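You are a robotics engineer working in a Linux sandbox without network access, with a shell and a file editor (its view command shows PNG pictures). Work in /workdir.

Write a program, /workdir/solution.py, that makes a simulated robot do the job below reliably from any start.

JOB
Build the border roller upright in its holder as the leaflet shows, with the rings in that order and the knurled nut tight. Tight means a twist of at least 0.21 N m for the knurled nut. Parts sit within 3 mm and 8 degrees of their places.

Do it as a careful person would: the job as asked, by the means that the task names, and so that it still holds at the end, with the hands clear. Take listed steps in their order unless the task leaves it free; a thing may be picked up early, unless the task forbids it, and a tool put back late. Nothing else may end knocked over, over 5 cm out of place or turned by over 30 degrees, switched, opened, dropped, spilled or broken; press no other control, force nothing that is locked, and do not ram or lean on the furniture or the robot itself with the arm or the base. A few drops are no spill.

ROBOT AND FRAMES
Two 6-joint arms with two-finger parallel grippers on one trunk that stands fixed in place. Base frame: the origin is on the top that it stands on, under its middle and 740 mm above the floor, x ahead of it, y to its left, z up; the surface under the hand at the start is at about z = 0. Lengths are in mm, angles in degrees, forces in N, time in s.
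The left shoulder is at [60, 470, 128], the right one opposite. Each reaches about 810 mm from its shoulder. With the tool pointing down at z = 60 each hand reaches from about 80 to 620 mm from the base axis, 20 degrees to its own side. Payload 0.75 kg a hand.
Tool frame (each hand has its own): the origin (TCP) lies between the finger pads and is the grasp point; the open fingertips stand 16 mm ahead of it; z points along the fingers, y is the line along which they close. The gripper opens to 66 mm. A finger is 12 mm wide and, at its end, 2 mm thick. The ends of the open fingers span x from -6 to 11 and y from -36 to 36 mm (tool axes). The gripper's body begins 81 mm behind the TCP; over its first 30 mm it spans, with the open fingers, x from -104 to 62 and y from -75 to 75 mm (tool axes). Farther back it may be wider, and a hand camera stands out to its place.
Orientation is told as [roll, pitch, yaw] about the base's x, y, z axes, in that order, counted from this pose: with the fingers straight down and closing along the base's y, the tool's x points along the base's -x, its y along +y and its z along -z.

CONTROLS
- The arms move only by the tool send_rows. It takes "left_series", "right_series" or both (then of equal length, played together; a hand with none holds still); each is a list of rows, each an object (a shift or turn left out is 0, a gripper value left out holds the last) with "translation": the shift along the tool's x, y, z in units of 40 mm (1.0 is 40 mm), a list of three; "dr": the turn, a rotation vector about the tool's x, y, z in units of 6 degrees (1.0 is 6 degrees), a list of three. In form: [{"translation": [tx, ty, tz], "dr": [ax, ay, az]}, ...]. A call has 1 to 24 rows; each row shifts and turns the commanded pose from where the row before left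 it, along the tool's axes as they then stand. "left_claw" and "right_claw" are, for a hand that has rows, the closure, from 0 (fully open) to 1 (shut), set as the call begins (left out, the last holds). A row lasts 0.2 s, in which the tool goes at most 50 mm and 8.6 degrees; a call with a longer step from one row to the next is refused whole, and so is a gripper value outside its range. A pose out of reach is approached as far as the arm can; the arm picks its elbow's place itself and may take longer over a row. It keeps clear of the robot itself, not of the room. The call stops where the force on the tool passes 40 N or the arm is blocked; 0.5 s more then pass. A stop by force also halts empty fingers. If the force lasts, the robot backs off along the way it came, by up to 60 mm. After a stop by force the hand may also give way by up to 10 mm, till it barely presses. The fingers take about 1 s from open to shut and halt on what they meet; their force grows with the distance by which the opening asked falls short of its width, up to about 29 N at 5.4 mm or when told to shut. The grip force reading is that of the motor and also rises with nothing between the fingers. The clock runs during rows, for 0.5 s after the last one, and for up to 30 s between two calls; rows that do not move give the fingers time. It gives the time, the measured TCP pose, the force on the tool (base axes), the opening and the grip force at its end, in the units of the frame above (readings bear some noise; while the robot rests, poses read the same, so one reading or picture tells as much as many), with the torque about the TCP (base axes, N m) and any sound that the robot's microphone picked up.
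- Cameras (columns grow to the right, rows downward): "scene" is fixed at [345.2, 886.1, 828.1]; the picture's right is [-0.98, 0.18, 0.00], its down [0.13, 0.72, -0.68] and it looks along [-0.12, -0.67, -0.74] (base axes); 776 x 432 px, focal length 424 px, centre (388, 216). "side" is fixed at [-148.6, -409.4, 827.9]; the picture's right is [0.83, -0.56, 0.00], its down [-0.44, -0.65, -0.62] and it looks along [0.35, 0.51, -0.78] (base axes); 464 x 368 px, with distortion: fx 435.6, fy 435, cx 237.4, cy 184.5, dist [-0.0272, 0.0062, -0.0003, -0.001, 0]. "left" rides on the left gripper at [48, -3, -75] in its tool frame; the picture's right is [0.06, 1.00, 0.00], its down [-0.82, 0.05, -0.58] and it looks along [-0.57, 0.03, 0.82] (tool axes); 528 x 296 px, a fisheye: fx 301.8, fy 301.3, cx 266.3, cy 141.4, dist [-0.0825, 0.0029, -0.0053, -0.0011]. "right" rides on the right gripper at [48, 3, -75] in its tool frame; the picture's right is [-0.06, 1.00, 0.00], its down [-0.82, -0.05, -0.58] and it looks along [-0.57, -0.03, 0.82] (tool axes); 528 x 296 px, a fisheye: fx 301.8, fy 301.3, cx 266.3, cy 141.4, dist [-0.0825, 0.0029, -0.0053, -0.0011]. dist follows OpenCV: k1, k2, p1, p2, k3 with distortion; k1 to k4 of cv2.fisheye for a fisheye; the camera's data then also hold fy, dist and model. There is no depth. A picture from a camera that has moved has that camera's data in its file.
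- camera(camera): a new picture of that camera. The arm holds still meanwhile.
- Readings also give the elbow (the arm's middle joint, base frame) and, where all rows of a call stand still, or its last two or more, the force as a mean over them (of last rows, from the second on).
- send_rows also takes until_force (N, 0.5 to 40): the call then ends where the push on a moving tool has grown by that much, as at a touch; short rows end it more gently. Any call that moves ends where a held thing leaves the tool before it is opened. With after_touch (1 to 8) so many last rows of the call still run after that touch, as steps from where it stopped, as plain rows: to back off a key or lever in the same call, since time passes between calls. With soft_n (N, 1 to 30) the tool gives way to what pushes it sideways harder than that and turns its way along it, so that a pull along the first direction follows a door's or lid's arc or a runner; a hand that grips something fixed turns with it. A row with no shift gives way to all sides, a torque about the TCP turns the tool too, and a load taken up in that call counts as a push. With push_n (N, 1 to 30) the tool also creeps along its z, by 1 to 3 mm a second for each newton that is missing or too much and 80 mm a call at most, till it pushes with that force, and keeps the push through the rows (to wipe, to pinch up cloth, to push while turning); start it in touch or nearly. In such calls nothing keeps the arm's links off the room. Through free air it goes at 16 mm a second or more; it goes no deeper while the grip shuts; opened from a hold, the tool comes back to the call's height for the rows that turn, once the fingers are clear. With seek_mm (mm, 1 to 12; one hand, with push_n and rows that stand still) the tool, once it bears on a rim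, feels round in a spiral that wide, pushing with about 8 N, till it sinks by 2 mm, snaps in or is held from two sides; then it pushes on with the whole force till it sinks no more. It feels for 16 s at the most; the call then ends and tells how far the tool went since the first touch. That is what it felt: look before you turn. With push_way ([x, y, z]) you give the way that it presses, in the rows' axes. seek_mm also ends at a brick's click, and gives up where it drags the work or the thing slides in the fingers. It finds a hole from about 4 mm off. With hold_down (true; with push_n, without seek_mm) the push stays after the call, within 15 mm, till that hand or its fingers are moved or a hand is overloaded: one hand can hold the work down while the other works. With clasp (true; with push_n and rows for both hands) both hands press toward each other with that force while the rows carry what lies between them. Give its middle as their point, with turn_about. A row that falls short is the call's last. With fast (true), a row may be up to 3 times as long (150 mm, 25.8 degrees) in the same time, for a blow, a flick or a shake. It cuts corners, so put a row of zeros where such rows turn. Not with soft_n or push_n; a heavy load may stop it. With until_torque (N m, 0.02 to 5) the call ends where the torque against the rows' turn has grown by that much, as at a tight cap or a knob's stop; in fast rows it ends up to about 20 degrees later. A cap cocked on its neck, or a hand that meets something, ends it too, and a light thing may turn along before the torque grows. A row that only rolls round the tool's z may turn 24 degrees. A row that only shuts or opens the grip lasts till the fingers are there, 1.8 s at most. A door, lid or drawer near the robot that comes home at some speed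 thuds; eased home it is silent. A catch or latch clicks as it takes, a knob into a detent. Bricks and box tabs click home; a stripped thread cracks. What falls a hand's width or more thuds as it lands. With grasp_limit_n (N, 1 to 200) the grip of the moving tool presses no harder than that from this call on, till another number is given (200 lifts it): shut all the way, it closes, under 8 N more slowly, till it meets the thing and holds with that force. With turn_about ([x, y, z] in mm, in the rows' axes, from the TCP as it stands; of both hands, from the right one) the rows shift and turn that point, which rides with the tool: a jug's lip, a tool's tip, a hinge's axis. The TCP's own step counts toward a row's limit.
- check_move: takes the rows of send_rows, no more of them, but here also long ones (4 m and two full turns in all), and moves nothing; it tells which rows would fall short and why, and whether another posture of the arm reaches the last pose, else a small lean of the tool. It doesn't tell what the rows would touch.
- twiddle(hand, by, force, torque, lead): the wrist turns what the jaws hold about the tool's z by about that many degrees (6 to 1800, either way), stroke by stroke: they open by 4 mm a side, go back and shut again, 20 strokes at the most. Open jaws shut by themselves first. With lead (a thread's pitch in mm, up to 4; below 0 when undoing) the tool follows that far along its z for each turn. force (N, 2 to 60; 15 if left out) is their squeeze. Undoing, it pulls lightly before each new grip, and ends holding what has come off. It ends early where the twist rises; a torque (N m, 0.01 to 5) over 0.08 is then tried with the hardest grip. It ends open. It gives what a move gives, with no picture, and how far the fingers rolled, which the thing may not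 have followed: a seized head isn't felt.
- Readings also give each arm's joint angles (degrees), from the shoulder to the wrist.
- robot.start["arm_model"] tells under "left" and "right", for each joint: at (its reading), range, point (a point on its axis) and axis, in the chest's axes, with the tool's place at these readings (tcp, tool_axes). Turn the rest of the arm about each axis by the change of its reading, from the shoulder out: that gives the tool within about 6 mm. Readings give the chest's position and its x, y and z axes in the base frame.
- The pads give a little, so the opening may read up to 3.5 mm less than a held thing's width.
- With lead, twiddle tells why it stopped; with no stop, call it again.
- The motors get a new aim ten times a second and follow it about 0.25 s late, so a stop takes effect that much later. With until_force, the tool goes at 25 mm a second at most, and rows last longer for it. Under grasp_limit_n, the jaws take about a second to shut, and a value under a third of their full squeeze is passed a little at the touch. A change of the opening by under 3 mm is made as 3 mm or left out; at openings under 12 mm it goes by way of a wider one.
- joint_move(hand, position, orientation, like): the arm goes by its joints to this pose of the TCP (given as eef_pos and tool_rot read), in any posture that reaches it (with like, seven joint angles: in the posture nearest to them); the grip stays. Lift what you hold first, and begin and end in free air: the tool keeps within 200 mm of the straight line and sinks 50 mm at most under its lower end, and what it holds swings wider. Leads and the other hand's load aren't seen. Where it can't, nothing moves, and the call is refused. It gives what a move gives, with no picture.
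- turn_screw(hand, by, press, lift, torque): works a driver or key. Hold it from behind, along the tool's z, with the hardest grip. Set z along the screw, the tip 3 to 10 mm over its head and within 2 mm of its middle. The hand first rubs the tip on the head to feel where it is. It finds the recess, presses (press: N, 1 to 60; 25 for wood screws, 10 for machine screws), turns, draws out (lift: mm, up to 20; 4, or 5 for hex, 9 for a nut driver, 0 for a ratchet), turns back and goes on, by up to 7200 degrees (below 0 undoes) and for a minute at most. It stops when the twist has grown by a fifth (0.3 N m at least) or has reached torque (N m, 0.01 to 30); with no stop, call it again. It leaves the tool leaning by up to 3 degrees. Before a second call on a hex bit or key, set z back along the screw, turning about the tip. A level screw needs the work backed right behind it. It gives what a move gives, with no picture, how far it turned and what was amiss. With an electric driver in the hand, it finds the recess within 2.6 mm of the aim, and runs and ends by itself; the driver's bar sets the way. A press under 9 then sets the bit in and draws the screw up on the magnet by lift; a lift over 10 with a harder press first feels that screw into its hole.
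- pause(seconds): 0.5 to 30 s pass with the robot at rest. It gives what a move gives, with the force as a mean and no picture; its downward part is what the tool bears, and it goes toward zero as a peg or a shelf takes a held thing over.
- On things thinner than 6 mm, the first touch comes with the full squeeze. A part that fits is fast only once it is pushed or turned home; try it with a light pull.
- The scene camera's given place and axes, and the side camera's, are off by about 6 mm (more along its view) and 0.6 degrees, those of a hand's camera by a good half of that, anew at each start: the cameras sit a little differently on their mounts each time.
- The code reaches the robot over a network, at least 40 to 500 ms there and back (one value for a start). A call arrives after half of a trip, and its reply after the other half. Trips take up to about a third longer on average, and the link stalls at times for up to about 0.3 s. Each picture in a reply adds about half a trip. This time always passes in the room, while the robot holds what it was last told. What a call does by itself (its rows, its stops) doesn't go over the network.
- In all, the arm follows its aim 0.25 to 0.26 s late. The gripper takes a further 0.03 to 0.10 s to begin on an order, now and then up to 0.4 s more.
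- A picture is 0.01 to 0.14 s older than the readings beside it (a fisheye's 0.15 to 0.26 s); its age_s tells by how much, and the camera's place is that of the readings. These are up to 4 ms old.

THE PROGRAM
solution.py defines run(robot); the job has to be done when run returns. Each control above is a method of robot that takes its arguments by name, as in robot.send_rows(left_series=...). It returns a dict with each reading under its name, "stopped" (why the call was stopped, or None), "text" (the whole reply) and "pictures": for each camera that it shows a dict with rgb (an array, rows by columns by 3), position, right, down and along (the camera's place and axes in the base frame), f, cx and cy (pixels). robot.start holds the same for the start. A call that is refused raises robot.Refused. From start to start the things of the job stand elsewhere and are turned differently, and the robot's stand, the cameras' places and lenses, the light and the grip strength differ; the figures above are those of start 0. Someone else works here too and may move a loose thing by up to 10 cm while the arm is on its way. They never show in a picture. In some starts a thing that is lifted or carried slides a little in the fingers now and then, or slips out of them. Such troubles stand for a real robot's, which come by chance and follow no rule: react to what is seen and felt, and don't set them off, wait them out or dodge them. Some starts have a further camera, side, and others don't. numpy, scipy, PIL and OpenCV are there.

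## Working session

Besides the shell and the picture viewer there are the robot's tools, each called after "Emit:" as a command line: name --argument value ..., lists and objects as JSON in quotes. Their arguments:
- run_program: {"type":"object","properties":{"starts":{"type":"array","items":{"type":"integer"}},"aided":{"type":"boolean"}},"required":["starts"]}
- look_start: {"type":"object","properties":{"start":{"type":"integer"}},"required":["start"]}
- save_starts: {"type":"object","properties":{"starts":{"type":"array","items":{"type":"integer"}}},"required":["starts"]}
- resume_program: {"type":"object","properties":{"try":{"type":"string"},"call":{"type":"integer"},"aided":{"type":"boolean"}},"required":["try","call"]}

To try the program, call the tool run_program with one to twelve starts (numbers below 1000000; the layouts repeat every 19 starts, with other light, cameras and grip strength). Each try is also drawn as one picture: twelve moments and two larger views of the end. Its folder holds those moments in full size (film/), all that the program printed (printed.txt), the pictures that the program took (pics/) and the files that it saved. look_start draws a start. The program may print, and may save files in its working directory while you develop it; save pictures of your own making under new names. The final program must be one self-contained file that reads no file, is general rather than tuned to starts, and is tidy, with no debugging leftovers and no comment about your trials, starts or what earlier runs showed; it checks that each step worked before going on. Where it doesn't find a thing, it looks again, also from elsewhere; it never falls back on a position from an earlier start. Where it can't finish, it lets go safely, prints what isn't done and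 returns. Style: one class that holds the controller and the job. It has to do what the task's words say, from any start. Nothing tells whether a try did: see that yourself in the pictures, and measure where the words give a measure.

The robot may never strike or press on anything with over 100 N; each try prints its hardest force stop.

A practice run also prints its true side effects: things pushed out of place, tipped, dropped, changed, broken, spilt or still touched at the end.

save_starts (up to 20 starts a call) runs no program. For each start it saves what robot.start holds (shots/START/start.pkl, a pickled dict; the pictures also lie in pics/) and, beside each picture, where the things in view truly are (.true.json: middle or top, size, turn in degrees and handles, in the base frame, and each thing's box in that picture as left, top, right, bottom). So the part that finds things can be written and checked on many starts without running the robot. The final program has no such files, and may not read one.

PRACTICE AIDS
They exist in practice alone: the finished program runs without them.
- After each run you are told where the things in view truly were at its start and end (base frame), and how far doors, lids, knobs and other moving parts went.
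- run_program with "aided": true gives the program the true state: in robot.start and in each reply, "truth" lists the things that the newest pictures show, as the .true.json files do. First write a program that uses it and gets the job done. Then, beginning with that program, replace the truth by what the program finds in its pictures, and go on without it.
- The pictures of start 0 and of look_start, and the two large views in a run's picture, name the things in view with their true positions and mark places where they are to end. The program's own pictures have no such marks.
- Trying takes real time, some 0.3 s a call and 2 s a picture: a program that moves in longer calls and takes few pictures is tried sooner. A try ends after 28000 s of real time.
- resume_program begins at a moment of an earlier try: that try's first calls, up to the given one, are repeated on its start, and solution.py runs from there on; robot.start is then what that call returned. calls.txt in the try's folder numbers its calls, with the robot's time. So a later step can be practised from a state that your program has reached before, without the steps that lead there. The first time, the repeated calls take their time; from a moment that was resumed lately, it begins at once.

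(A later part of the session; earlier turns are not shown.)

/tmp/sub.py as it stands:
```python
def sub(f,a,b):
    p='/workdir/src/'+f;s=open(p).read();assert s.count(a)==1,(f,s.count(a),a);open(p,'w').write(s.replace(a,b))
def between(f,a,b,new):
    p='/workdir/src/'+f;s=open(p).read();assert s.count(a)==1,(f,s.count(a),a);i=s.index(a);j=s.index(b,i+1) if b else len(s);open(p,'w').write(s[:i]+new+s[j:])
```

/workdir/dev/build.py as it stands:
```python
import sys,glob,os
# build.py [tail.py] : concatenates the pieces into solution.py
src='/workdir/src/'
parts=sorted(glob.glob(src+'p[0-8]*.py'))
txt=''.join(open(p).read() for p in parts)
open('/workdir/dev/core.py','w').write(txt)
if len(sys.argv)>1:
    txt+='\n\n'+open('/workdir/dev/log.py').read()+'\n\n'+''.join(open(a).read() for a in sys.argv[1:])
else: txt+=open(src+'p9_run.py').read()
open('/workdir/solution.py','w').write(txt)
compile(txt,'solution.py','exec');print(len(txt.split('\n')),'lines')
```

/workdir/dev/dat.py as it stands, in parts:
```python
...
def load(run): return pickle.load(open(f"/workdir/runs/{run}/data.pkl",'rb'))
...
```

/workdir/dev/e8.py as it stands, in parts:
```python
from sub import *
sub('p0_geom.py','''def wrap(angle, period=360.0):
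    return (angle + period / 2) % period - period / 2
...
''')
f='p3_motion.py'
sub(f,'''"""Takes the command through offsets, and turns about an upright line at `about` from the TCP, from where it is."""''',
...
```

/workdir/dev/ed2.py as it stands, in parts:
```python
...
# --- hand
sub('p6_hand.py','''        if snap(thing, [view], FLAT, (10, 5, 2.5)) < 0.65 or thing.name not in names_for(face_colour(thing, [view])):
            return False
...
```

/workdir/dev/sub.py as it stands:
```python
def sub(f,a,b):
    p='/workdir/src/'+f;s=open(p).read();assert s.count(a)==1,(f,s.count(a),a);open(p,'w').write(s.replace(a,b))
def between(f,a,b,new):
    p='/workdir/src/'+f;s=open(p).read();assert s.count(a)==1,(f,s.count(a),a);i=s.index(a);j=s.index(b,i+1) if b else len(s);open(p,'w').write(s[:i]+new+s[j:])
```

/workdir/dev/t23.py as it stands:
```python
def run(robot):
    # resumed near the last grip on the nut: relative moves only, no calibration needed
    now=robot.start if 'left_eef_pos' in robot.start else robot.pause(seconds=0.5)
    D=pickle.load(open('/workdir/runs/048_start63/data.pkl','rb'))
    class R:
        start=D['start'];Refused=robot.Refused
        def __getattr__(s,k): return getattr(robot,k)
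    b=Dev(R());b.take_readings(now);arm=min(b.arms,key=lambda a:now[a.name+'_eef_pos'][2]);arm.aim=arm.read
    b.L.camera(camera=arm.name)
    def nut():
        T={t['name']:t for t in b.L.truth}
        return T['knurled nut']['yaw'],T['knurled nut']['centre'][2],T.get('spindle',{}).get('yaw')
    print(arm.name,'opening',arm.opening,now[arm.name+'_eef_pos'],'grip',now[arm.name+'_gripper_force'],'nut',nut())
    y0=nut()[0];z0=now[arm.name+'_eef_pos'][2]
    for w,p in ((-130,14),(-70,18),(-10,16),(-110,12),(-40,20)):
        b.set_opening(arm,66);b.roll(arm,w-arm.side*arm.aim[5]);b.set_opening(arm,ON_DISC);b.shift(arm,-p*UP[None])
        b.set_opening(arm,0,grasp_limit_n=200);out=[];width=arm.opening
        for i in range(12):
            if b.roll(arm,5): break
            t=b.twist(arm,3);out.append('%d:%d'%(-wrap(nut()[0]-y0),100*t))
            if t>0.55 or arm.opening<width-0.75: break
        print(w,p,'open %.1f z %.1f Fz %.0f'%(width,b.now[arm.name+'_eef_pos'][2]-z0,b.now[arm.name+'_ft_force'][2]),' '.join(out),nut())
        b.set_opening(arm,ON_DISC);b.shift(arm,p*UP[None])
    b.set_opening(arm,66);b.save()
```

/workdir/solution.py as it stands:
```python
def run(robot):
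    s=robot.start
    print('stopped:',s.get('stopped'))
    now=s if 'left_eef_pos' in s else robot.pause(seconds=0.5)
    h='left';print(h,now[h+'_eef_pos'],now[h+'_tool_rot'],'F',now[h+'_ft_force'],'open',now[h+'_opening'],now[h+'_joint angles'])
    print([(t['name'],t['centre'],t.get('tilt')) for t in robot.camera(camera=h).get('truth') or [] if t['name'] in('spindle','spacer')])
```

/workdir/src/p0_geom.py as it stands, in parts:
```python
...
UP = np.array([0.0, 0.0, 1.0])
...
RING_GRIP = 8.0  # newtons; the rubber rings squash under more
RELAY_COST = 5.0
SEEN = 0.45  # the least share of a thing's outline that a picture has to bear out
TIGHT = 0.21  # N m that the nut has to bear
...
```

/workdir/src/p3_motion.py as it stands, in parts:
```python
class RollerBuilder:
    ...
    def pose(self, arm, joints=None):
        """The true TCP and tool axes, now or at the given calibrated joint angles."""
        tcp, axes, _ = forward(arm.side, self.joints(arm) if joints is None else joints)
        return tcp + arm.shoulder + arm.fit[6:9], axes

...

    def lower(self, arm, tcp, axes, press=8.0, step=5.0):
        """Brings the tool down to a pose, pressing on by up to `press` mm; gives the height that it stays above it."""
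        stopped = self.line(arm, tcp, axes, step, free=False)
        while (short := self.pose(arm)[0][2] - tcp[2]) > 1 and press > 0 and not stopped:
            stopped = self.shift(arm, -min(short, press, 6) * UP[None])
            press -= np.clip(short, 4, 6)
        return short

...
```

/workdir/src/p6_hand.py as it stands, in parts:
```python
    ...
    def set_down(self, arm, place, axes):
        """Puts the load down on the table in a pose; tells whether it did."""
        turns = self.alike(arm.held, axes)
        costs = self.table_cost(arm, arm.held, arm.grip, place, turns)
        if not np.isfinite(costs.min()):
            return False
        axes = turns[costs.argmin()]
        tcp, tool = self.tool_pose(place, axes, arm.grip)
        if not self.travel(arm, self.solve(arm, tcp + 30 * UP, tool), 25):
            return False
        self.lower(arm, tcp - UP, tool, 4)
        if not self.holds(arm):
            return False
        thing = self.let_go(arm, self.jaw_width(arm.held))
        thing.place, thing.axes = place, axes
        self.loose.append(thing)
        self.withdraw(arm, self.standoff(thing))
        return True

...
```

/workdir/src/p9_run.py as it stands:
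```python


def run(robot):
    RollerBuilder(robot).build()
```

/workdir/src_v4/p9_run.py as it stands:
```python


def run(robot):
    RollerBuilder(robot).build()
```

```bash
cd /workdir/dev; cat > q5.py <<'E'
import pickle,numpy as np,glob
F=[]
for f in sorted(glob.glob('/workdir/runs/0[2-5]*/data.pkl')):
    try: D=pickle.load(open(f,'rb'))
    except Exception: continue
    F+=[s['now'][s['hand']+'_ft_force'][2] for s in D.get('shots',[]) if 'now' in s and not (s.get('held') and s['held'][0]=='nut')]
print(len(F),'readings in free air; Fz percentiles',np.percentile(F,[50,95,99,99.9,100]))
E
python3 q5.py; cp -r ../src ../src_v13; cat > e.py <<'E'
from sub import *
sub('p0_geom.py','RELAY_COST = 5.0\n','TOUCH = 12.0  # newtons of upward force that show the tool to bear on something\nRELAY_COST = 5.0\n')
sub('p3_motion.py','''    def lower(self, arm, tcp, axes, press=8.0, step=5.0):
''','''    def upward_force(self, arm):
        return self.now[arm.name + "_ft_force"][2]

    def lower(self, arm, tcp, axes, press=8.0, step=5.0):
''')
sub('p3_motion.py','''        while (short := self.pose(arm)[0][2] - tcp[2]) > 1 and press > 0 and not stopped:
''','''        while (short := self.pose(arm)[0][2] - tcp[2]) > 1 and press > 0:
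            if stopped or self.upward_force(arm) > TOUCH:
                break
''')
sub('p6_hand.py','''        self.lower(arm, tcp - UP, tool, 4)
''','''        if self.upward_force(arm) < 2 * TOUCH:  # a load that has slid down in the fingers may stand already
            self.lower(arm, tcp - UP, tool, 4)
''')
E
python3 e.py; python3 build.py; cd ..; awk 'length>120' solution.py; diff solution.py final_v2.py; cp solution.py final_v3.py
```

```text
185 readings in free air; Fz percentiles [1.1    6.18   7.792  9.0448 9.1   ]
1790 lines
33d32
< TOUCH = 12.0  # newtons of upward force that show the tool to bear on something
886,888d884
<     def upward_force(self, arm):
<         return self.now[arm.name + "_ft_force"][2]
< 
892,894c888
<         while (short := self.pose(arm)[0][2] - tcp[2]) > 1 and press > 0:
<             if stopped or self.upward_force(arm) > TOUCH:
<                 break
---
>         while (short := self.pose(arm)[0][2] - tcp[2]) > 1 and press > 0 and not stopped:
1480,1481c1474
<         if self.upward_force(arm) < 2 * TOUCH:  # a load that has slid down in the fingers may stand already
<             self.lower(arm, tcp - UP, tool, 4)
---
>         self.lower(arm, tcp - UP, tool, 4)
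```

Emit:
run_program --starts '[108,109,110,111,112,113,114,115,116,117,119,120]'

```text
start 108: the program ran to its end; ended at 1247 s after 838 calls; force stops 0; side effects: none; picture: runs/065_start108/film.png
truly, at the start (base frame, mm): spindle middle [261.0, 235.0, 79.0], turned -137.0 degrees; end disc middle [267.0, -29.0, 5.0], turned 19.0 degrees; dot ring middle [213.0, 356.0, 8.0], turned 178.0 degrees; spacer middle [164.0, 5.0, 5.0], turned -69.0 degrees; diamond ring middle [498.0, -138.0, 8.0], turned -27.0 degrees; spacer middle [485.0, 356.0, 5.0], turned 115.0 degrees; bar ring middle [104.0, -194.0, 8.0], turned -37.0 degrees; spacer middle [359.0, 533.0, 5.0], turned -73.0 degrees; cross ring middle [401.0, 118.0, 8.0], turned 31.0 degrees; end disc middle [330.0, -110.0, 5.0], turned -83.0 degrees; knurled nut middle [358.0, -217.0, 6.0], turned 1.0 degrees; spindle block middle [410.0, 250.0, 16.0], turned -90.0 degrees; leaflet middle [639.0, 130.0, 133.0], turned -88.0 degrees; sealed dye bottle middle [700.0, -300.0, 55.0], turned -93.0 degrees
truly, at the end (base frame, mm): spindle middle [330.0, 100.0, 89.0], turned 177.0 degrees; end disc middle [330.0, 100.0, 45.0], turned -5.0 degrees; dot ring middle [330.0, 100.0, 58.0], turned 85.0 degrees; spacer middle [330.0, 100.0, 122.0], turned -94.0 degrees; diamond ring middle [330.0, 100.0, 83.0], turned -94.0 degrees; spacer middle [330.0, 100.0, 96.0], turned 86.0 degrees; bar ring middle [330.0, 100.0, 109.0], turned 177.0 degrees; spacer middle [330.0, 100.0, 71.0], turned 176.0 degrees; cross ring middle [330.0, 100.0, 135.0], turned 86.0 degrees; end disc middle [330.0, 100.0, 148.0], turned -4.0 degrees; knurled nut middle [330.0, 100.0, 159.0], turned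 139.0 degrees; spindle block middle [410.0, 250.0, 16.0], turned -90.0 degrees

start 109: the program ran to its end; ended at 1208 s after 775 calls; force stops 0; side effects: none; picture: runs/065_start109/film.png
truly, at the start (base frame, mm): spindle middle [116.0, 115.0, 79.0], turned -113.0 degrees; end disc middle [247.0, -185.0, 5.0], turned 89.0 degrees; dot ring middle [459.0, 235.0, 8.0], turned 159.0 degrees; spacer middle [442.0, -435.0, 5.0], turned -17.0 degrees; diamond ring middle [252.0, -363.0, 8.0], turned 71.0 degrees; spacer middle [156.0, 271.0, 5.0], turned 139.0 degrees; bar ring middle [333.0, -264.0, 8.0], turned 85.0 degrees; spacer middle [370.0, 273.0, 5.0], turned 164.0 degrees; cross ring middle [177.0, -92.0, 8.0], turned -125.0 degrees; end disc middle [42.0, -243.0, 5.0], turned -100.0 degrees; knurled nut middle [348.0, -365.0, 6.0], turned 113.0 degrees; spindle block middle [360.0, 100.0, 16.0], turned -90.0 degrees; leaflet middle [575.0, -131.0, 133.0], turned -94.0 degrees; sealed dye bottle middle [650.0, -450.0, 55.0], turned -93.0 degrees; sealed dye bottle middle [638.0, -515.0, 55.0], turned -92.0 degrees
truly, at the end (base frame, mm): spindle middle [280.0, -50.0, 89.0], turned -3.0 degrees; end disc middle [280.0, -50.0, 45.0], turned 86.0 degrees; dot ring middle [280.0, -50.0, 57.0], turned 176.0 degrees; spacer middle [280.0, -50.0, 70.0], turned 86.0 degrees; diamond ring middle [280.0, -50.0, 83.0], turned 176.0 degrees; spacer middle [280.0, -50.0, 122.0], turned -4.0 degrees; bar ring middle [280.0, -50.0, 109.0], turned 87.0 degrees; spacer middle [280.0, -50.0, 96.0], turned -4.0 degrees; cross ring middle [280.0, -50.0, 135.0], turned -94.0 degrees; end disc middle [280.0, -50.0, 148.0], turned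 176.0 degrees; knurled nut middle [280.0, -50.0, 159.0], turned 52.0 degrees

start 110: the program ran to its end; ended at 1420 s after 804 calls; force stops 0; side effects: none; picture: runs/065_start110/film.png
truly, at the start (base frame, mm): spindle middle [343.0, -85.0, 79.0], turned 5.0 degrees; end disc middle [139.0, -38.0, 5.0], turned 13.0 degrees; dot ring middle [268.0, 329.0, 8.0], turned -163.0 degrees; spacer middle [348.0, -146.0, 5.0], turned 56.0 degrees; diamond ring middle [172.0, -235.0, 8.0], turned 65.0 degrees; spacer middle [146.0, 278.0, 5.0], turned -153.0 degrees; bar ring middle [339.0, 68.0, 8.0], turned -90.0 degrees; spacer middle [199.0, 476.0, 5.0], turned -99.0 degrees; cross ring middle [185.0, 171.0, 8.0], turned -119.0 degrees; end disc middle [325.0, -300.0, 5.0], turned -3.0 degrees; knurled nut middle [268.0, -94.0, 6.0], turned 88.0 degrees; leaflet middle [520.0, -27.0, 133.0], turned -96.0 degrees; spindle block middle [310.0, 200.0, 16.0], turned -90.0 degrees; sealed dye bottle middle [600.0, -350.0, 55.0], turned -93.0 degrees; striped fabric bolt middle [570.0, 550.0, 25.0], turned 2.0 degrees
truly, at the end (base frame, mm): spindle middle [230.0, 50.0, 89.0], turned -3.0 degrees; end disc middle [230.0, 50.0, 45.0], turned -5.0 degrees; dot ring middle [230.0, 50.0, 58.0], turned 177.0 degrees; spacer middle [230.0, 50.0, 96.0], turned -94.0 degrees; diamond ring middle [230.0, 50.0, 83.0], turned 86.0 degrees; spacer middle [230.0, 50.0, 71.0], turned 176.0 degrees; bar ring middle [230.0, 50.0, 109.0], turned -92.0 degrees; spacer middle [230.0, 50.0, 122.0], turned -96.0 degrees; cross ring middle [230.0, 50.0, 135.0], turned -96.0 degrees; end disc middle [230.0, 50.0, 148.0], turned -3.0 degrees; knurled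 nut middle [230.0, 50.0, 159.0], turned -134.0 degrees; spindle block middle [310.0, 200.0, 16.0], turned -90.0 degrees; sealed dye bottle middle [588.0, -415.0, 55.0], turned -92.0 degrees; striped fabric bolt middle [570.0, 550.0, 25.0], turned 2.0 degrees; sealed dye bottle middle [588.0, -545.0, 55.0], turned -99.0 degrees

start 111: the program ran to its end; ended at 1275 s after 893 calls; force stops 0; side effects: none; picture: runs/065_start111/film.png
truly, at the start (base frame, mm): spindle middle [287.0, 328.0, 79.0], turned 87.0 degrees; end disc middle [148.0, -145.0, 5.0], turned -178.0 degrees; dot ring middle [186.0, 397.0, 8.0], turned 139.0 degrees; spacer middle [506.0, -161.0, 5.0], turned -155.0 degrees; diamond ring middle [130.0, -222.0, 8.0], turned -149.0 degrees; spacer middle [230.0, 130.0, 5.0], turned 28.0 degrees; bar ring middle [253.0, -112.0, 8.0], turned -45.0 degrees; spacer middle [375.0, 434.0, 5.0], turned 81.0 degrees; cross ring middle [434.0, 333.0, 8.0], turned -114.0 degrees; end disc middle [290.0, -228.0, 5.0], turned -163.0 degrees; knurled nut middle [374.0, -385.0, 6.0], turned 131.0 degrees; spindle block middle [360.0, 200.0, 16.0], turned -90.0 degrees; leaflet middle [591.0, 99.0, 133.0], turned -91.0 degrees; sealed dye bottle middle [650.0, -350.0, 55.0], turned -93.0 degrees
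truly, at the end (base frame, mm): spindle middle [280.0, 50.0, 89.0], turned 87.0 degrees; end disc middle [280.0, 50.0, 149.0], turned 87.0 degrees; dot ring middle [280.0, 50.0, 58.0], turned 176.0 degrees; spacer middle [280.0, 50.0, 123.0], turned 177.0 degrees; diamond ring middle [280.0, 50.0, 84.0], turned -4.0 degrees; spacer middle [280.0, 50.0, 97.0], turned -4.0 degrees; bar ring middle [280.0, 50.0, 110.0], turned -3.0 degrees; spacer middle [280.0, 50.0, 71.0], turned -3.0 degrees; cross ring middle [280.0, 50.0, 136.0], turned 176.0 degrees; end disc middle [280.0, 50.0, 45.0], turned -4.0 degrees; knurled nut middle [280.0, 50.0, 160.0], turned 43.0 degrees; spindle block middle [360.0, 200.0, 16.0], turned -90.0 degrees

start 112: the program ran to its end; ended at 1255 s after 892 calls; force stops 0; side effects: none; picture: runs/065_start112/film.png
truly, at the start (base frame, mm): spindle middle [477.0, 326.0, 79.0], turned 12.0 degrees; end disc middle [422.0, -251.0, 5.0], turned 108.0 degrees; dot ring middle [225.0, 39.0, 8.0], turned -19.0 degrees; spacer middle [349.0, -89.0, 5.0], turned 140.0 degrees; diamond ring middle [425.0, -344.0, 8.0], turned 135.0 degrees; spacer middle [197.0, 309.0, 5.0], turned 144.0 degrees; bar ring middle [366.0, -168.0, 8.0], turned 62.0 degrees; spacer middle [360.0, 249.0, 5.0], turned -175.0 degrees; cross ring middle [407.0, 21.0, 8.0], turned 54.0 degrees; end disc middle [272.0, -216.0, 5.0], turned 128.0 degrees; knurled nut middle [526.0, -286.0, 6.0], turned 107.0 degrees; spindle block middle [410.0, 150.0, 16.0], turned -90.0 degrees; leaflet middle [634.0, -21.0, 133.0], turned -92.0 degrees; sealed dye bottle middle [700.0, -400.0, 55.0], turned -93.0 degrees
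truly, at the end (base frame, mm): spindle middle [330.0, 0.0, 89.0], turned -3.0 degrees; end disc middle [330.0, 0.0, 149.0], turned -94.0 degrees; dot ring middle [330.0, 0.0, 58.0], turned -4.0 degrees; spacer middle [330.0, 0.0, 123.0], turned 177.0 degrees; diamond ring middle [330.0, 0.0, 84.0], turned 176.0 degrees; spacer middle [330.0, 0.0, 97.0], turned -5.0 degrees; bar ring middle [330.0, 0.0, 110.0], turned 176.0 degrees; spacer middle [330.0, 0.0, 71.0], turned 176.0 degrees; cross ring middle [330.0, 0.0, 136.0], turned 86.0 degrees; end disc middle [330.0, 0.0, 45.0], turned 176.0 degrees; knurled nut middle [330.0, 0.0, 160.0], turned 174.0 degrees

start 113: the program ran to its end; ended at 1500 s after 926 calls; force stops 0; side effects: none; picture: runs/065_start113/film.png
truly, at the start (base frame, mm): spindle middle [123.0, 288.0, 79.0], turned -101.0 degrees; end disc middle [173.0, -83.0, 5.0], turned 175.0 degrees; dot ring middle [134.0, 139.0, 8.0], turned 111.0 degrees; spacer middle [260.0, -152.0, 5.0], turned 144.0 degrees; diamond ring middle [456.0, -303.0, 8.0], turned -122.0 degrees; spacer middle [412.0, 70.0, 5.0], turned 115.0 degrees; bar ring middle [351.0, -183.0, 8.0], turned 90.0 degrees; spacer middle [348.0, -22.0, 5.0], turned 23.0 degrees; cross ring middle [320.0, 294.0, 8.0], turned -171.0 degrees; end disc middle [206.0, 51.0, 5.0], turned -96.0 degrees; knurled nut middle [172.0, -322.0, 6.0], turned -87.0 degrees; spindle block middle [360.0, 200.0, 16.0], turned -90.0 degrees; leaflet middle [585.0, 71.0, 133.0], turned -80.0 degrees; sealed dye bottle middle [650.0, -350.0, 55.0], turned -93.0 degrees
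truly, at the end (base frame, mm): spindle middle [280.0, 50.0, 89.0], turned -93.0 degrees; end disc middle [280.0, 50.0, 45.0], turned 177.0 degrees; dot ring middle [280.0, 50.0, 57.0], turned 175.0 degrees; spacer middle [280.0, 50.0, 122.0], turned 177.0 degrees; diamond ring middle [280.0, 50.0, 83.0], turned 175.0 degrees; spacer middle [280.0, 50.0, 70.0], turned 84.0 degrees; bar ring middle [280.0, 50.0, 109.0], turned -93.0 degrees; spacer middle [280.0, 50.0, 96.0], turned -4.0 degrees; cross ring middle [280.0, 50.0, 135.0], turned 175.0 degrees; end disc middle [280.0, 50.0, 148.0], turned -93.0 degrees; knurled nut middle [280.0, 50.0, 159.0], turned -70.0 degrees; spindle block middle [360.0, 200.0, 16.0], turned -90.0 degrees

start 114: the program ran to its end; ended at 1296 s after 766 calls; force stops 0; side effects: none; picture: runs/065_start114/film.png
truly, at the start (base frame, mm): spindle middle [196.0, 83.0, 79.0], turned 65.0 degrees; end disc middle [270.0, 19.0, 5.0], turned 150.0 degrees; dot ring middle [203.0, 258.0, 8.0], turned -29.0 degrees; spacer middle [514.0, -47.0, 5.0], turned 154.0 degrees; diamond ring middle [521.0, -121.0, 8.0], turned -112.0 degrees; spacer middle [416.0, 412.0, 5.0], turned -1.0 degrees; bar ring middle [151.0, -198.0, 8.0], turned 150.0 degrees; spacer middle [178.0, 589.0, 5.0], turned -79.0 degrees; cross ring middle [397.0, 205.0, 8.0], turned -103.0 degrees; end disc middle [245.0, -78.0, 5.0], turned -172.0 degrees; knurled nut middle [326.0, -118.0, 6.0], turned 175.0 degrees; spindle block middle [360.0, 300.0, 16.0], turned -90.0 degrees; leaflet middle [575.0, 213.0, 133.0], turned -91.0 degrees; sealed dye bottle middle [650.0, -250.0, 55.0], turned -93.0 degrees; sealed dye bottle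 middle [638.0, -315.0, 55.0], turned -92.0 degrees; sealed dye bottle middle [650.0, -380.0, 55.0], turned -84.0 degrees
truly, at the end (base frame, mm): spindle middle [280.0, 150.0, 89.0], turned 87.0 degrees; end disc middle [280.0, 150.0, 45.0], turned 176.0 degrees; dot ring middle [280.0, 150.0, 58.0], turned -3.0 degrees; spacer middle [280.0, 150.0, 122.0], turned 177.0 degrees; diamond ring middle [280.0, 150.0, 84.0], turned -3.0 degrees; spacer middle [280.0, 150.0, 71.0], turned -95.0 degrees; bar ring middle [280.0, 150.0, 109.0], turned 177.0 degrees; spacer middle [280.0, 150.0, 96.0], turned -95.0 degrees; cross ring middle [280.0, 150.0, 135.0], turned -96.0 degrees; end disc middle [280.0, 150.0, 148.0], turned -95.0 degrees; knurled nut middle [280.0, 150.0, 159.0], turned 85.0 degrees; spindle block middle [360.0, 300.0, 16.0], turned -90.0 degrees

start 115: the program ran to its end; ended at 1480 s after 829 calls; force stops 0; side effects: none; picture: runs/065_start115/film.png
truly, at the start (base frame, mm): spindle middle [497.0, 263.0, 79.0], turned -85.0 degrees; end disc middle [257.0, -148.0, 5.0], turned 104.0 degrees; dot ring middle [89.0, 122.0, 8.0], turned -79.0 degrees; spacer middle [363.0, 121.0, 5.0], turned 80.0 degrees; diamond ring middle [379.0, -2.0, 8.0], turned 139.0 degrees; spacer middle [283.0, 275.0, 5.0], turned -27.0 degrees; bar ring middle [388.0, -111.0, 8.0], turned -155.0 degrees; spacer middle [315.0, 345.0, 5.0], turned -83.0 degrees; cross ring middle [190.0, 20.0, 8.0], turned 14.0 degrees; end disc middle [220.0, -337.0, 5.0], turned 82.0 degrees; knurled nut middle [333.0, -220.0, 6.0], turned 138.0 degrees; spindle block middle [360.0, 200.0, 16.0], turned -90.0 degrees; leaflet middle [574.0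, 3.0, 133.0], turned -88.0 degrees; sealed dye bottle middle [650.0, -350.0, 55.0], turned -93.0 degrees
truly, at the end (base frame, mm): spindle middle [280.0, 50.0, 89.0], turned -93.0 degrees; end disc middle [280.0, 50.0, 45.0], turned -3.0 degrees; dot ring middle [280.0, 50.0, 58.0], turned -93.0 degrees; spacer middle [280.0, 50.0, 122.0], turned 87.0 degrees; diamond ring middle [280.0, 50.0, 83.0], turned 87.0 degrees; spacer middle [280.0, 50.0, 96.0], turned -3.0 degrees; bar ring middle [280.0, 50.0, 109.0], turned -4.0 degrees; spacer middle [280.0, 50.0, 71.0], turned -93.0 degrees; cross ring middle [280.0, 50.0, 135.0], turned -4.0 degrees; end disc middle [280.0, 50.0, 148.0], turned -93.0 degrees; knurled nut middle [280.0, 50.0, 159.0], turned -95.0 degrees; spindle block middle [360.0, 200.0, 16.0], turned -90.0 degrees

start 116: the program ran to its end; ended at 1548 s after 909 calls; force stops 0; side effects: none; picture: runs/065_start116/film.png
truly, at the start (base frame, mm): spindle middle [169.0, 97.0, 79.0], turned -64.0 degrees; end disc middle [391.0, -291.0, 5.0], turned -13.0 degrees; dot ring middle [332.0, 457.0, 8.0], turned -93.0 degrees; spacer middle [153.0, -202.0, 5.0], turned -167.0 degrees; diamond ring middle [258.0, 1.0, 8.0], turned -9.0 degrees; spacer middle [399.0, 377.0, 5.0], turned 102.0 degrees; bar ring middle [424.0, -200.0, 8.0], turned -4.0 degrees; spacer middle [255.0, 376.0, 5.0], turned 118.0 degrees; cross ring middle [138.0, 360.0, 8.0], turned -19.0 degrees; end disc middle [257.0, -140.0, 5.0], turned 74.0 degrees; knurled nut middle [371.0, 49.0, 6.0], turned 110.0 degrees; spindle block middle [360.0, 250.0, 16.0], turned -90.0 degrees; leaflet middle [547.0, 112.0, 133.0], turned -79.0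 degrees; striped fabric bolt middle [620.0, 600.0, 25.0], turned 2.0 degrees
truly, at the end (base frame, mm): spindle middle [280.0, 100.0, 89.0], turned -93.0 degrees; end disc middle [280.0, 100.0, 148.0], turned -94.0 degrees; dot ring middle [280.0, 100.0, 57.0], turned 178.0 degrees; spacer middle [280.0, 100.0, 122.0], turned 86.0 degrees; diamond ring middle [280.0, 100.0, 83.0], turned -4.0 degrees; spacer middle [280.0, 100.0, 70.0], turned 86.0 degrees; bar ring middle [280.0, 100.0, 109.0], turned -3.0 degrees; spacer middle [280.0, 100.0, 96.0], turned -4.0 degrees; cross ring middle [280.0, 100.0, 135.0], turned -4.0 degrees; end disc middle [280.0, 100.0, 44.0], turned 86.0 degrees; knurled nut middle [280.0, 100.0, 159.0], turned -92.0 degrees; spindle block middle [360.0, 250.0, 16.0], turned -90.0 degrees

start 117: the program ran to its end; ended at 1254 s after 739 calls; force stops 0; side effects: none; picture: runs/065_start117/film.png
truly, at the start (base frame, mm): spindle middle [115.0, 53.0, 79.0], turned -87.0 degrees; end disc middle [63.0, -194.0, 5.0], turned 115.0 degrees; dot ring middle [112.0, 304.0, 8.0], turned -132.0 degrees; spacer middle [94.0, 123.0, 5.0], turned 89.0 degrees; diamond ring middle [158.0, -80.0, 8.0], turned 161.0 degrees; spacer middle [319.0, 115.0, 5.0], turned -148.0 degrees; bar ring middle [284.0, -27.0, 8.0], turned 42.0 degrees; spacer middle [268.0, 453.0, 5.0], turned -89.0 degrees; cross ring middle [309.0, 372.0, 8.0], turned 22.0 degrees; end disc middle [319.0, -174.0, 5.0], turned -111.0 degrees; knurled nut middle [403.0, -314.0, 6.0], turned -158.0 degrees; spindle block middle [310.0, 250.0, 16.0], turned -90.0 degrees; leaflet middle [509.0, 160.0, 133.0], turned -90.0 degrees; striped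 fabric bolt middle [570.0, 600.0, 25.0], turned 2.0 degrees; sealed dye bottle middle [600.0, -300.0, 55.0], turned -93.0 degrees
truly, at the end (base frame, mm): spindle middle [230.0, 100.0, 89.0], turned -93.0 degrees; end disc middle [230.0, 100.0, 148.0], turned -4.0 degrees; dot ring middle [230.0, 100.0, 58.0], turned 176.0 degrees; spacer middle [230.0, 100.0, 70.0], turned 86.0 degrees; diamond ring middle [230.0, 100.0, 83.0], turned 176.0 degrees; spacer middle [230.0, 100.0, 96.0], turned 175.0 degrees; bar ring middle [230.0, 100.0, 109.0], turned -4.0 degrees; spacer middle [230.0, 100.0, 122.0], turned -94.0 degrees; cross ring middle [230.0, 100.0, 135.0], turned -4.0 degrees; end disc middle [230.0, 100.0, 45.0], turned 85.0 degrees; knurled nut middle [230.0, 100.0, 159.0], turned 58.0 degrees; spindle block middle [310.0, 250.0, 16.0], turned -90.0 degrees; sealed dye bottle middle [588.0, -495.0, 55.0], turned -99.0 degrees

start 119: the program ran to its end; ended at 1212 s after 735 calls; force stops 0; side effects: none; picture: runs/065_start119/film.png
truly, at the start (base frame, mm): spindle middle [310.0, 125.0, 79.0], turned 0.0 degrees; end disc middle [251.0, 207.0, 5.0], turned 157.0 degrees; dot ring middle [327.0, -50.0, 8.0], turned -59.0 degrees; spacer middle [403.0, -29.0, 5.0], turned -144.0 degrees; diamond ring middle [282.0, -369.0, 8.0], turned -27.0 degrees; spacer middle [221.0, 300.0, 5.0], turned -108.0 degrees; bar ring middle [416.0, -157.0, 8.0], turned 164.0 degrees; spacer middle [220.0, 374.0, 5.0], turned -46.0 degrees; cross ring middle [493.0, 404.0, 8.0], turned -21.0 degrees; end disc middle [263.0, -188.0, 5.0], turned -29.0 degrees; knurled nut middle [21.0, -187.0, 6.0], turned -163.0 degrees; spindle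 block middle [360.0, 200.0, 16.0], turned -90.0 degrees; leaflet middle [574.0, 36.0, 133.0], turned -94.0 degrees; sealed dye bottle middle [650.0, -350.0, 55.0], turned -93.0 degrees
truly, at the end (base frame, mm): spindle middle [280.0, 50.0, 89.0], turned -3.0 degrees; end disc middle [280.0, 50.0, 45.0], turned 177.0 degrees; dot ring middle [280.0, 50.0, 58.0], turned -94.0 degrees; spacer middle [280.0, 50.0, 96.0], turned 176.0 degrees; diamond ring middle [280.0, 50.0, 83.0], turned 86.0 degrees; spacer middle [280.0, 50.0, 70.0], turned 176.0 degrees; bar ring middle [280.0, 50.0, 109.0], turned 177.0 degrees; spacer middle [280.0, 50.0, 122.0], turned -96.0 degrees; cross ring middle [280.0, 50.0, 135.0], turned -95.0 degrees; end disc middle [280.0, 50.0, 148.0], turned 84.0 degrees; knurled nut middle [280.0, 50.0, 159.0], turned -151.0 degrees; spindle block middle [360.0, 200.0, 16.0], turned -90.0 degrees

start 120: the program ran to its end; ended at 1308 s after 907 calls; force stops 0; side effects: none; picture: runs/065_start120/film.png
truly, at the start (base frame, mm): spindle middle [305.0, -158.0, 17.0], turned -90.0 degrees; end disc middle [124.0, 81.0, 5.0], turned 162.0 degrees; dot ring middle [263.0, 329.0, 8.0], turned -100.0 degrees; spacer middle [304.0, -161.0, 5.0], turned 92.0 degrees; diamond ring middle [259.0, -230.0, 8.0], turned -119.0 degrees; spacer middle [424.0, -94.0, 5.0], turned 3.0 degrees; bar ring middle [396.0, -165.0, 8.0], turned -7.0 degrees; spacer middle [267.0, 185.0, 5.0], turned 27.0 degrees; cross ring middle [444.0, 13.0, 8.0], turned 54.0 degrees; end disc middle [393.0, -248.0, 5.0], turned -91.0 degrees; knurled nut middle [471.0, -314.0, 6.0], turned 82.0 degrees; spindle block middle [410.0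, 150.0, 16.0], turned -90.0 degrees; leaflet middle [631.0, 33.0, 133.0], turned -101.0 degrees
truly, at the end (base frame, mm): spindle middle [330.0, 0.0, 89.0], turned 87.0 degrees; end disc middle [330.0, 0.0, 149.0], turned 87.0 degrees; dot ring middle [330.0, 0.0, 58.0], turned 176.0 degrees; spacer middle [330.0, 0.0, 123.0], turned 176.0 degrees; diamond ring middle [330.0, 0.0, 84.0], turned -95.0 degrees; spacer middle [330.0, 0.0, 97.0], turned -4.0 degrees; bar ring middle [330.0, 0.0, 110.0], turned -3.0 degrees; spacer middle [330.0, 0.0, 71.0], turned 85.0 degrees; cross ring middle [330.0, 0.0, 136.0], turned 86.0 degrees; end disc middle [330.0, 0.0, 45.0], turned -94.0 degrees; knurled nut middle [330.0, 0.0, 160.0], turned -57.0 degrees
```

```bash
cd /workdir; for d in runs/065_*; do echo "$d printed: [$(cat $d/printed.txt | head -c 300)] joint_moves: $(awk '{if($4=="joint_move"&&$1>2)printf "%s(prev call %.1fs) ",$1,d; d=$2-p; p=$2}' $d/calls.txt) pictures: $(grep -c camera $d/calls.txt)"; done; for s in 111 112 120; do echo == $s; tail -16 runs/065_start$s/calls.txt | awk '{printf "%s:%.1f%s ",$1,$2-p,($4=="send_rows"?"":"("$4")");p=$2}'; echo; done; ls -la runs/048_start63/data.pkl runs/055_start95/data.pkl; ls -S -l runs/*/data.pkl | head -3
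```

```text
runs/065_start108 printed: [] joint_moves:  pictures: 86
runs/065_start109 printed: [] joint_moves: 318(prev call 4.3s) 325(prev call 0.9s) 397(prev call 3.6s)  pictures: 84
runs/065_start110 printed: [] joint_moves: 476(prev call 2.9s) 726(prev call 1.0s) 803(prev call 4.4s)  pictures: 98
runs/065_start111 printed: [] joint_moves: 431(prev call 3.6s)  pictures: 86
runs/065_start112 printed: [] joint_moves: 460(prev call 4.4s)  pictures: 92
runs/065_start113 printed: [] joint_moves:  pictures: 91
runs/065_start114 printed: [] joint_moves:  pictures: 93
runs/065_start115 printed: [] joint_moves:  pictures: 93
runs/065_start116 printed: [] joint_moves: 119(prev call 2.9s)  pictures: 85
runs/065_start117 printed: [] joint_moves:  pictures: 86
runs/065_start119 printed: [] joint_moves:  pictures: 86
runs/065_start120 printed: [] joint_moves: 699(prev call 0.8s)  pictures: 98
== 111
878:1257.3 879:1.0 880:1.0 881:0.9 882:1.0 883:1.0 884:1.0 885:1.0 886:0.7 887:1.2 888:1.4 889:0.8 890:2.0 891:0.9 892:0.1(camera) 893:4.0 
== 112
877:1235.1 878:1.0 879:0.9 880:1.0 881:0.9 882:1.0 883:0.9 884:0.9 885:1.2 886:1.3 887:0.8 888:2.3 889:0.7 890:0.1(camera) 891:5.4 892:1.4 
== 120
892:1288.0 893:1.0 894:1.0 895:1.0 896:0.9 897:1.0 898:0.9 899:1.0 900:0.8 901:1.6 902:1.3 903:0.8 904:2.9 905:0.8 906:0.0(camera) 907:4.7 
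-rw-r--r-- 1 agent agent 47092178 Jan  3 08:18 runs/055_start95/data.pkl
-rw-r--r-- 1 agent agent 47092178 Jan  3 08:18 runs/055_start95/data.pkl
-rw-r--r-- 1 agent agent 47077881 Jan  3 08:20 runs/055_start100/data.pkl
-rw-r--r-- 1 agent agent 38145646 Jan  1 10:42 runs/009_start1/data.pklls: cannot access 'runs/048_start63/data.pkl': No such file or directory
```

View /workdir/runs/065_start116/film.png

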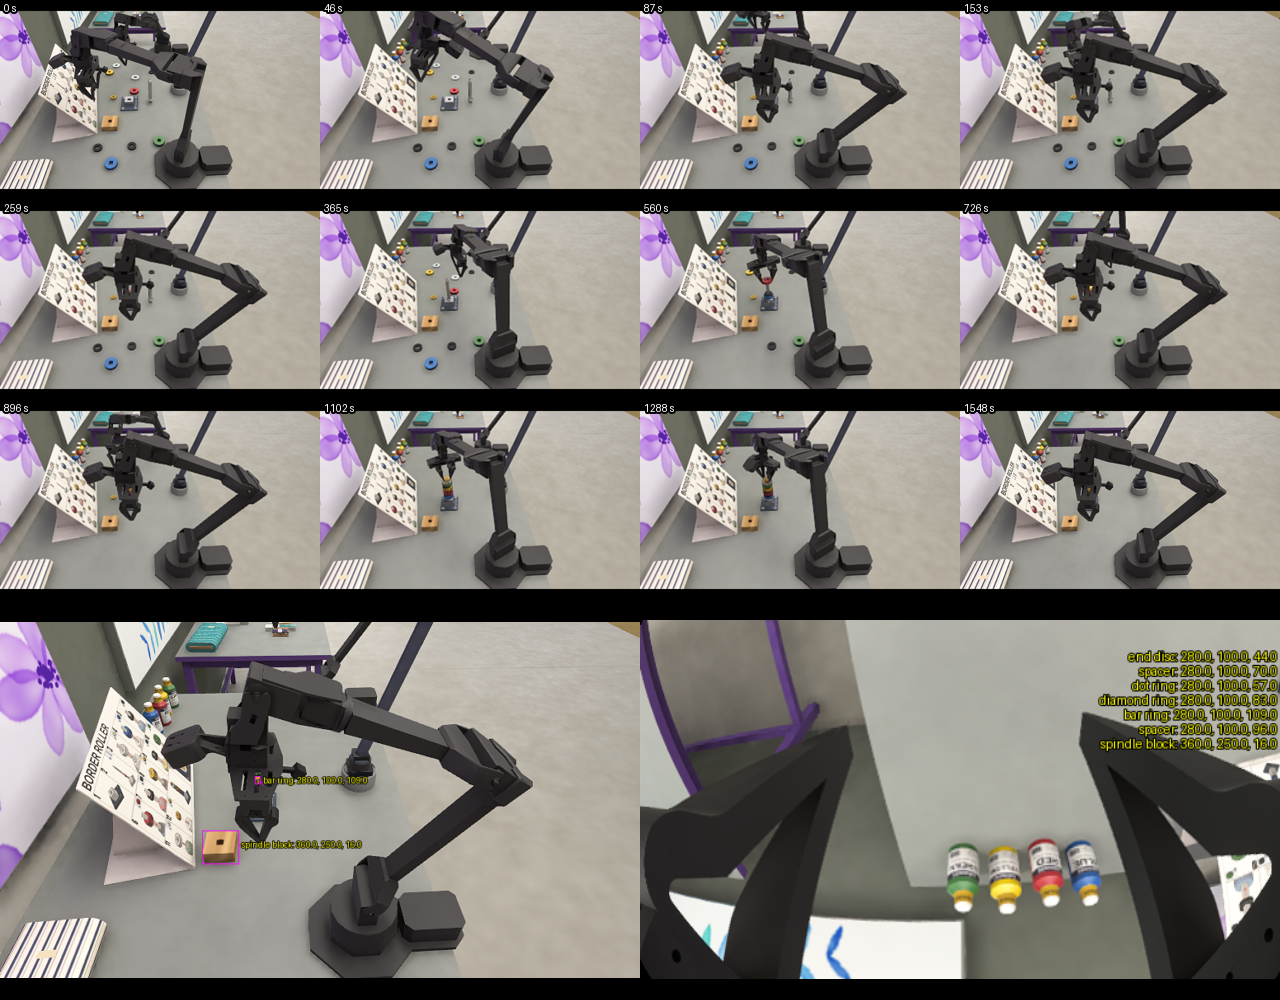

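```bash
cd /workdir/dev; sed -i 's#048_start63#055_start95#; s#;b.save()##' t23.py; python3 build.py t23.py
```

```text
1915 lines
```

Emit:
resume_program --try "065_start111" --call 887 --aided true

```text
start 111: the program ran to its end; ended at 1412 s after 145 calls; force stops 0; side effects: none; picture: runs/066_start111/film.png
truly, at the start (base frame, mm): spindle middle [287.0, 328.0, 79.0], turned 87.0 degrees; end disc middle [148.0, -145.0, 5.0], turned -178.0 degrees; dot ring middle [186.0, 397.0, 8.0], turned 139.0 degrees; spacer middle [506.0, -161.0, 5.0], turned -155.0 degrees; diamond ring middle [130.0, -222.0, 8.0], turned -149.0 degrees; spacer middle [230.0, 130.0, 5.0], turned 28.0 degrees; bar ring middle [253.0, -112.0, 8.0], turned -45.0 degrees; spacer middle [375.0, 434.0, 5.0], turned 81.0 degrees; cross ring middle [434.0, 333.0, 8.0], turned -114.0 degrees; end disc middle [290.0, -228.0, 5.0], turned -163.0 degrees; knurled nut middle [374.0, -385.0, 6.0], turned 131.0 degrees; spindle block middle [360.0, 200.0, 16.0], turned -90.0 degrees; leaflet middle [591.0, 99.0, 133.0], turned -91.0 degrees; sealed dye bottle middle [650.0, -350.0, 55.0], turned -93.0 degrees
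truly, at the end (base frame, mm): spindle middle [280.0, 50.0, 89.0], turned 87.0 degrees; end disc middle [280.0, 50.0, 149.0], turned 87.0 degrees; dot ring middle [280.0, 50.0, 58.0], turned 176.0 degrees; spacer middle [280.0, 50.0, 123.0], turned 177.0 degrees; diamond ring middle [280.0, 50.0, 84.0], turned -4.0 degrees; spacer middle [280.0, 50.0, 97.0], turned -4.0 degrees; bar ring middle [280.0, 50.0, 110.0], turned -3.0 degrees; spacer middle [280.0, 50.0, 71.0], turned -3.0 degrees; cross ring middle [280.0, 50.0, 136.0], turned 176.0 degrees; end disc middle [280.0, 50.0, 45.0], turned -4.0 degrees; knurled nut middle [280.0, 50.0, 160.0], turned 44.0 degrees; spindle block middle [360.0, 200.0, 16.0], turned -90.0 degrees; leaflet middle [591.0, 99.0, 133.0], turned -91.0 degrees
left opening 65.7 [279.6, 48.5, 175.1] grip 0.1 nut (43.0, 160.0, 87.0)
-130 14 open 30.9 z -4.3 Fz 4 0:28 0:19 0:32 0:49 0:39 0:28 0:38 -1:18 (44.0, 159.0, 87.0)
-70 18 open 30.9 z -4.7 Fz 11 0:41 0:34 0:18 0:34 0:41 -1:25 (44.0, 159.0, 87.0)
-10 16 open 30.6 z -4.5 Fz 3 0:24 0:43 0:39 0:30 -1:23 0:45 0:71 (43.0, 159.0, 86.0)
-110 12 open 31.2 z -2.9 Fz 7 0:27 -1:18 -1:15 -1:33 -1:33 -1:18 -1:10 -1:37 -1:43 -2:20 -3:25 (46.0, 160.0, 89.0)
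-40 20 open 30.6 z -4.9 Fz 12 -1:20 0:27 0:53 0:70 (43.0, 159.0, 86.0)
```

Emit:
resume_program --try "065_start112" --call 885 --aided true

```text
start 112: the program ran to its end; ended at 1370 s after 127 calls; force stops 0; side effects: none; picture: runs/067_start112/film.png
truly, at the start (base frame, mm): spindle middle [477.0, 326.0, 79.0], turned 12.0 degrees; end disc middle [422.0, -251.0, 5.0], turned 108.0 degrees; dot ring middle [225.0, 39.0, 8.0], turned -19.0 degrees; spacer middle [349.0, -89.0, 5.0], turned 140.0 degrees; diamond ring middle [425.0, -344.0, 8.0], turned 135.0 degrees; spacer middle [197.0, 309.0, 5.0], turned 144.0 degrees; bar ring middle [366.0, -168.0, 8.0], turned 62.0 degrees; spacer middle [360.0, 249.0, 5.0], turned -175.0 degrees; cross ring middle [407.0, 21.0, 8.0], turned 54.0 degrees; end disc middle [272.0, -216.0, 5.0], turned 128.0 degrees; knurled nut middle [526.0, -286.0, 6.0], turned 107.0 degrees; spindle block middle [410.0, 150.0, 16.0], turned -90.0 degrees; leaflet middle [634.0, -21.0, 133.0], turned -92.0 degrees; sealed dye bottle middle [700.0, -400.0, 55.0], turned -93.0 degrees
truly, at the end (base frame, mm): spindle middle [330.0, 0.0, 89.0], turned -3.0 degrees; end disc middle [330.0, 0.0, 149.0], turned -94.0 degrees; dot ring middle [330.0, 0.0, 58.0], turned -3.0 degrees; spacer middle [330.0, 0.0, 123.0], turned 177.0 degrees; diamond ring middle [330.0, 0.0, 84.0], turned 177.0 degrees; spacer middle [330.0, 0.0, 97.0], turned -4.0 degrees; bar ring middle [330.0, 0.0, 110.0], turned 177.0 degrees; spacer middle [330.0, 0.0, 71.0], turned 177.0 degrees; cross ring middle [330.0, 0.0, 136.0], turned 86.0 degrees; end disc middle [330.0, 0.0, 45.0], turned 177.0 degrees; knurled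 nut middle [330.0, 0.0, 160.0], turned 175.0 degrees; spindle block middle [392.0, 139.0, 16.0], turned -98.0 degrees; leaflet middle [634.0, -21.0, 133.0], turned -92.0 degrees
right opening 65.5 [330.2, -3.5, 172.1] grip 0.0 nut (174.0, 160.0, -3.0)
-130 14 open 30.6 z -1.7 Fz 11 0:25 0:38 0:10 0:10 (174.0, 159.0, -3.0)
-70 18 open 31.3 z -1.6 Fz 19 0:20 0:22 0:31 0:45 -1:22 (175.0, 160.0, -3.0)
-10 16 open 30.6 z -1.0 Fz 19 0:44 0:48 0:35 0:34 0:54 0:60 (174.0, 159.0, -4.0)
-110 12 open 40.3 z -2.6 Fz 2 -2:17 -2:45 -1:60 (175.0, 160.0, -3.0)
-40 20 open 30.6 z -1.5 Fz 20 -2:11 0:45 0:53 0:45 0:26 0:34 0:52 0:47 0:37 0:37 0:49 0:56 (174.0, 159.0, -4.0)
```

Emit:
resume_program --try "065_start120" --call 901 --aided true

```text
start 120: the program ran to its end; ended at 1459 s after 139 calls; force stops 0; side effects: none; picture: runs/068_start120/film.png
truly, at the start (base frame, mm): spindle middle [305.0, -158.0, 17.0], turned -90.0 degrees; end disc middle [124.0, 81.0, 5.0], turned 162.0 degrees; dot ring middle [263.0, 329.0, 8.0], turned -100.0 degrees; spacer middle [304.0, -161.0, 5.0], turned 92.0 degrees; diamond ring middle [259.0, -230.0, 8.0], turned -119.0 degrees; spacer middle [424.0, -94.0, 5.0], turned 3.0 degrees; bar ring middle [396.0, -165.0, 8.0], turned -7.0 degrees; spacer middle [267.0, 185.0, 5.0], turned 27.0 degrees; cross ring middle [444.0, 13.0, 8.0], turned 54.0 degrees; end disc middle [393.0, -248.0, 5.0], turned -91.0 degrees; knurled nut middle [471.0, -314.0, 6.0], turned 82.0 degrees; spindle block middle [410.0, 150.0, 16.0], turned -90.0 degrees; leaflet middle [631.0, 33.0, 133.0], turned -101.0 degrees
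truly, at the end (base frame, mm): spindle middle [330.0, 0.0, 89.0], turned 88.0 degrees; end disc middle [330.0, 0.0, 149.0], turned 85.0 degrees; dot ring middle [330.0, 0.0, 58.0], turned 177.0 degrees; spacer middle [330.0, 0.0, 123.0], turned 177.0 degrees; diamond ring middle [330.0, 0.0, 84.0], turned -94.0 degrees; spacer middle [330.0, 0.0, 97.0], turned -3.0 degrees; bar ring middle [330.0, 0.0, 110.0], turned -2.0 degrees; spacer middle [330.0, 0.0, 71.0], turned 86.0 degrees; cross ring middle [330.0, 0.0, 136.0], turned 86.0 degrees; end disc middle [330.0, 0.0, 45.0], turned -93.0 degrees; knurled nut middle [330.0, 0.0, 160.0], turned -55.0 degrees; spindle block middle [410.0, 150.0, 16.0], turned -90.0 degrees; leaflet middle [631.0, 33.0, 133.0], turned -101.0 degrees
right opening 65.8 [328.9, -1.9, 175.6] grip 0.1 nut (-57.0, 160.0, 87.0)
-130 14 open 30.7 z -3.9 Fz 17 -1:11 0:27 0:22 0:12 (-57.0, 159.0, 87.0)
-70 18 open 40.6 z -5.9 Fz 18 -3:18 -3:25 -2:35 -1:30 -1:25 -1:15 (-56.0, 159.0, 87.0)
-10 16 open 39.4 z -3.0 Fz 10 -2:24 0:31 0:31 0:28 0:38 -1:18 -3:-1 -3:12 -4:13 (-53.0, 160.0, 90.0)
-110 12 open 40.9 z -6.3 Fz 10 -3:23 -2:33 -2:47 -2:35 -2:15 -2:35 -1:52 -1:60 (-56.0, 160.0, 87.0)
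-40 20 open 40.3 z -4.9 Fz 16 -3:29 -1:39 -1:33 0:34 0:30 0:32 0:42 (-57.0, 159.0, 86.0)
```

```bash
cd /workdir; cat > solution.py <<'E'
def run(robot):
    s=robot.start
    print('stopped:',s.get('stopped'),[l for l in s.get('text','').split('\n') if l.startswith('heard')],s.get('left_opening'),s.get('right_opening'))
    robot.pause(seconds=1)
E
```

```text
(no output)
```

Emit:
resume_program --try "065_start109" --call 317

```text
start 109: the program ran to its end; ended at 598 s after 1 calls; force stops 0; side effects: wk roller spacer7 is still touched; picture: runs/069_start109/film.png
truly, at the start (base frame, mm): spindle middle [116.0, 115.0, 79.0], turned -113.0 degrees; end disc middle [247.0, -185.0, 5.0], turned 89.0 degrees; dot ring middle [459.0, 235.0, 8.0], turned 159.0 degrees; spacer middle [442.0, -435.0, 5.0], turned -17.0 degrees; diamond ring middle [252.0, -363.0, 8.0], turned 71.0 degrees; spacer middle [156.0, 271.0, 5.0], turned 139.0 degrees; bar ring middle [333.0, -264.0, 8.0], turned 85.0 degrees; spacer middle [370.0, 273.0, 5.0], turned 164.0 degrees; cross ring middle [177.0, -92.0, 8.0], turned -125.0 degrees; end disc middle [42.0, -243.0, 5.0], turned -100.0 degrees; knurled nut middle [348.0, -365.0, 6.0], turned 113.0 degrees; spindle block middle [360.0, 100.0, 16.0], turned -90.0 degrees; leaflet middle [575.0, -131.0, 133.0], turned -94.0 degrees; sealed dye bottle middle [650.0, -450.0, 55.0], turned -93.0 degrees; sealed dye bottle middle [638.0, -515.0, 55.0], turned -92.0 degrees
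truly, at the end (base frame, mm): spindle middle [280.0, -50.0, 89.0], turned 0.0 degrees; end disc middle [280.0, -50.0, 45.0], turned 90.0 degrees; dot ring middle [281.0, -50.0, 58.0], turned 179.0 degrees; spacer middle [280.0, -49.0, 71.0], turned 90.0 degrees; diamond ring middle [280.0, -50.0, 84.0], turned 180.0 degrees; spacer middle [156.0, 271.0, 5.0], turned 139.0 degrees; bar ring middle [333.0, -264.0, 8.0], turned 85.0 degrees; spacer middle [280.0, -49.0, 175.0], turned 0.0 degrees; cross ring middle [177.0, -92.0, 8.0], turned -125.0 degrees; end disc middle [42.0, -243.0, 5.0], turned -100.0 degrees; knurled nut middle [348.0, -365.0, 6.0], turned 113.0 degrees; spindle block middle [360.0, 100.0, 16.0], turned -90.0 degrees; leaflet middle [575.0, -131.0, 133.0], turned -94.0 degrees
stopped: None [] 36.2 65.9
```

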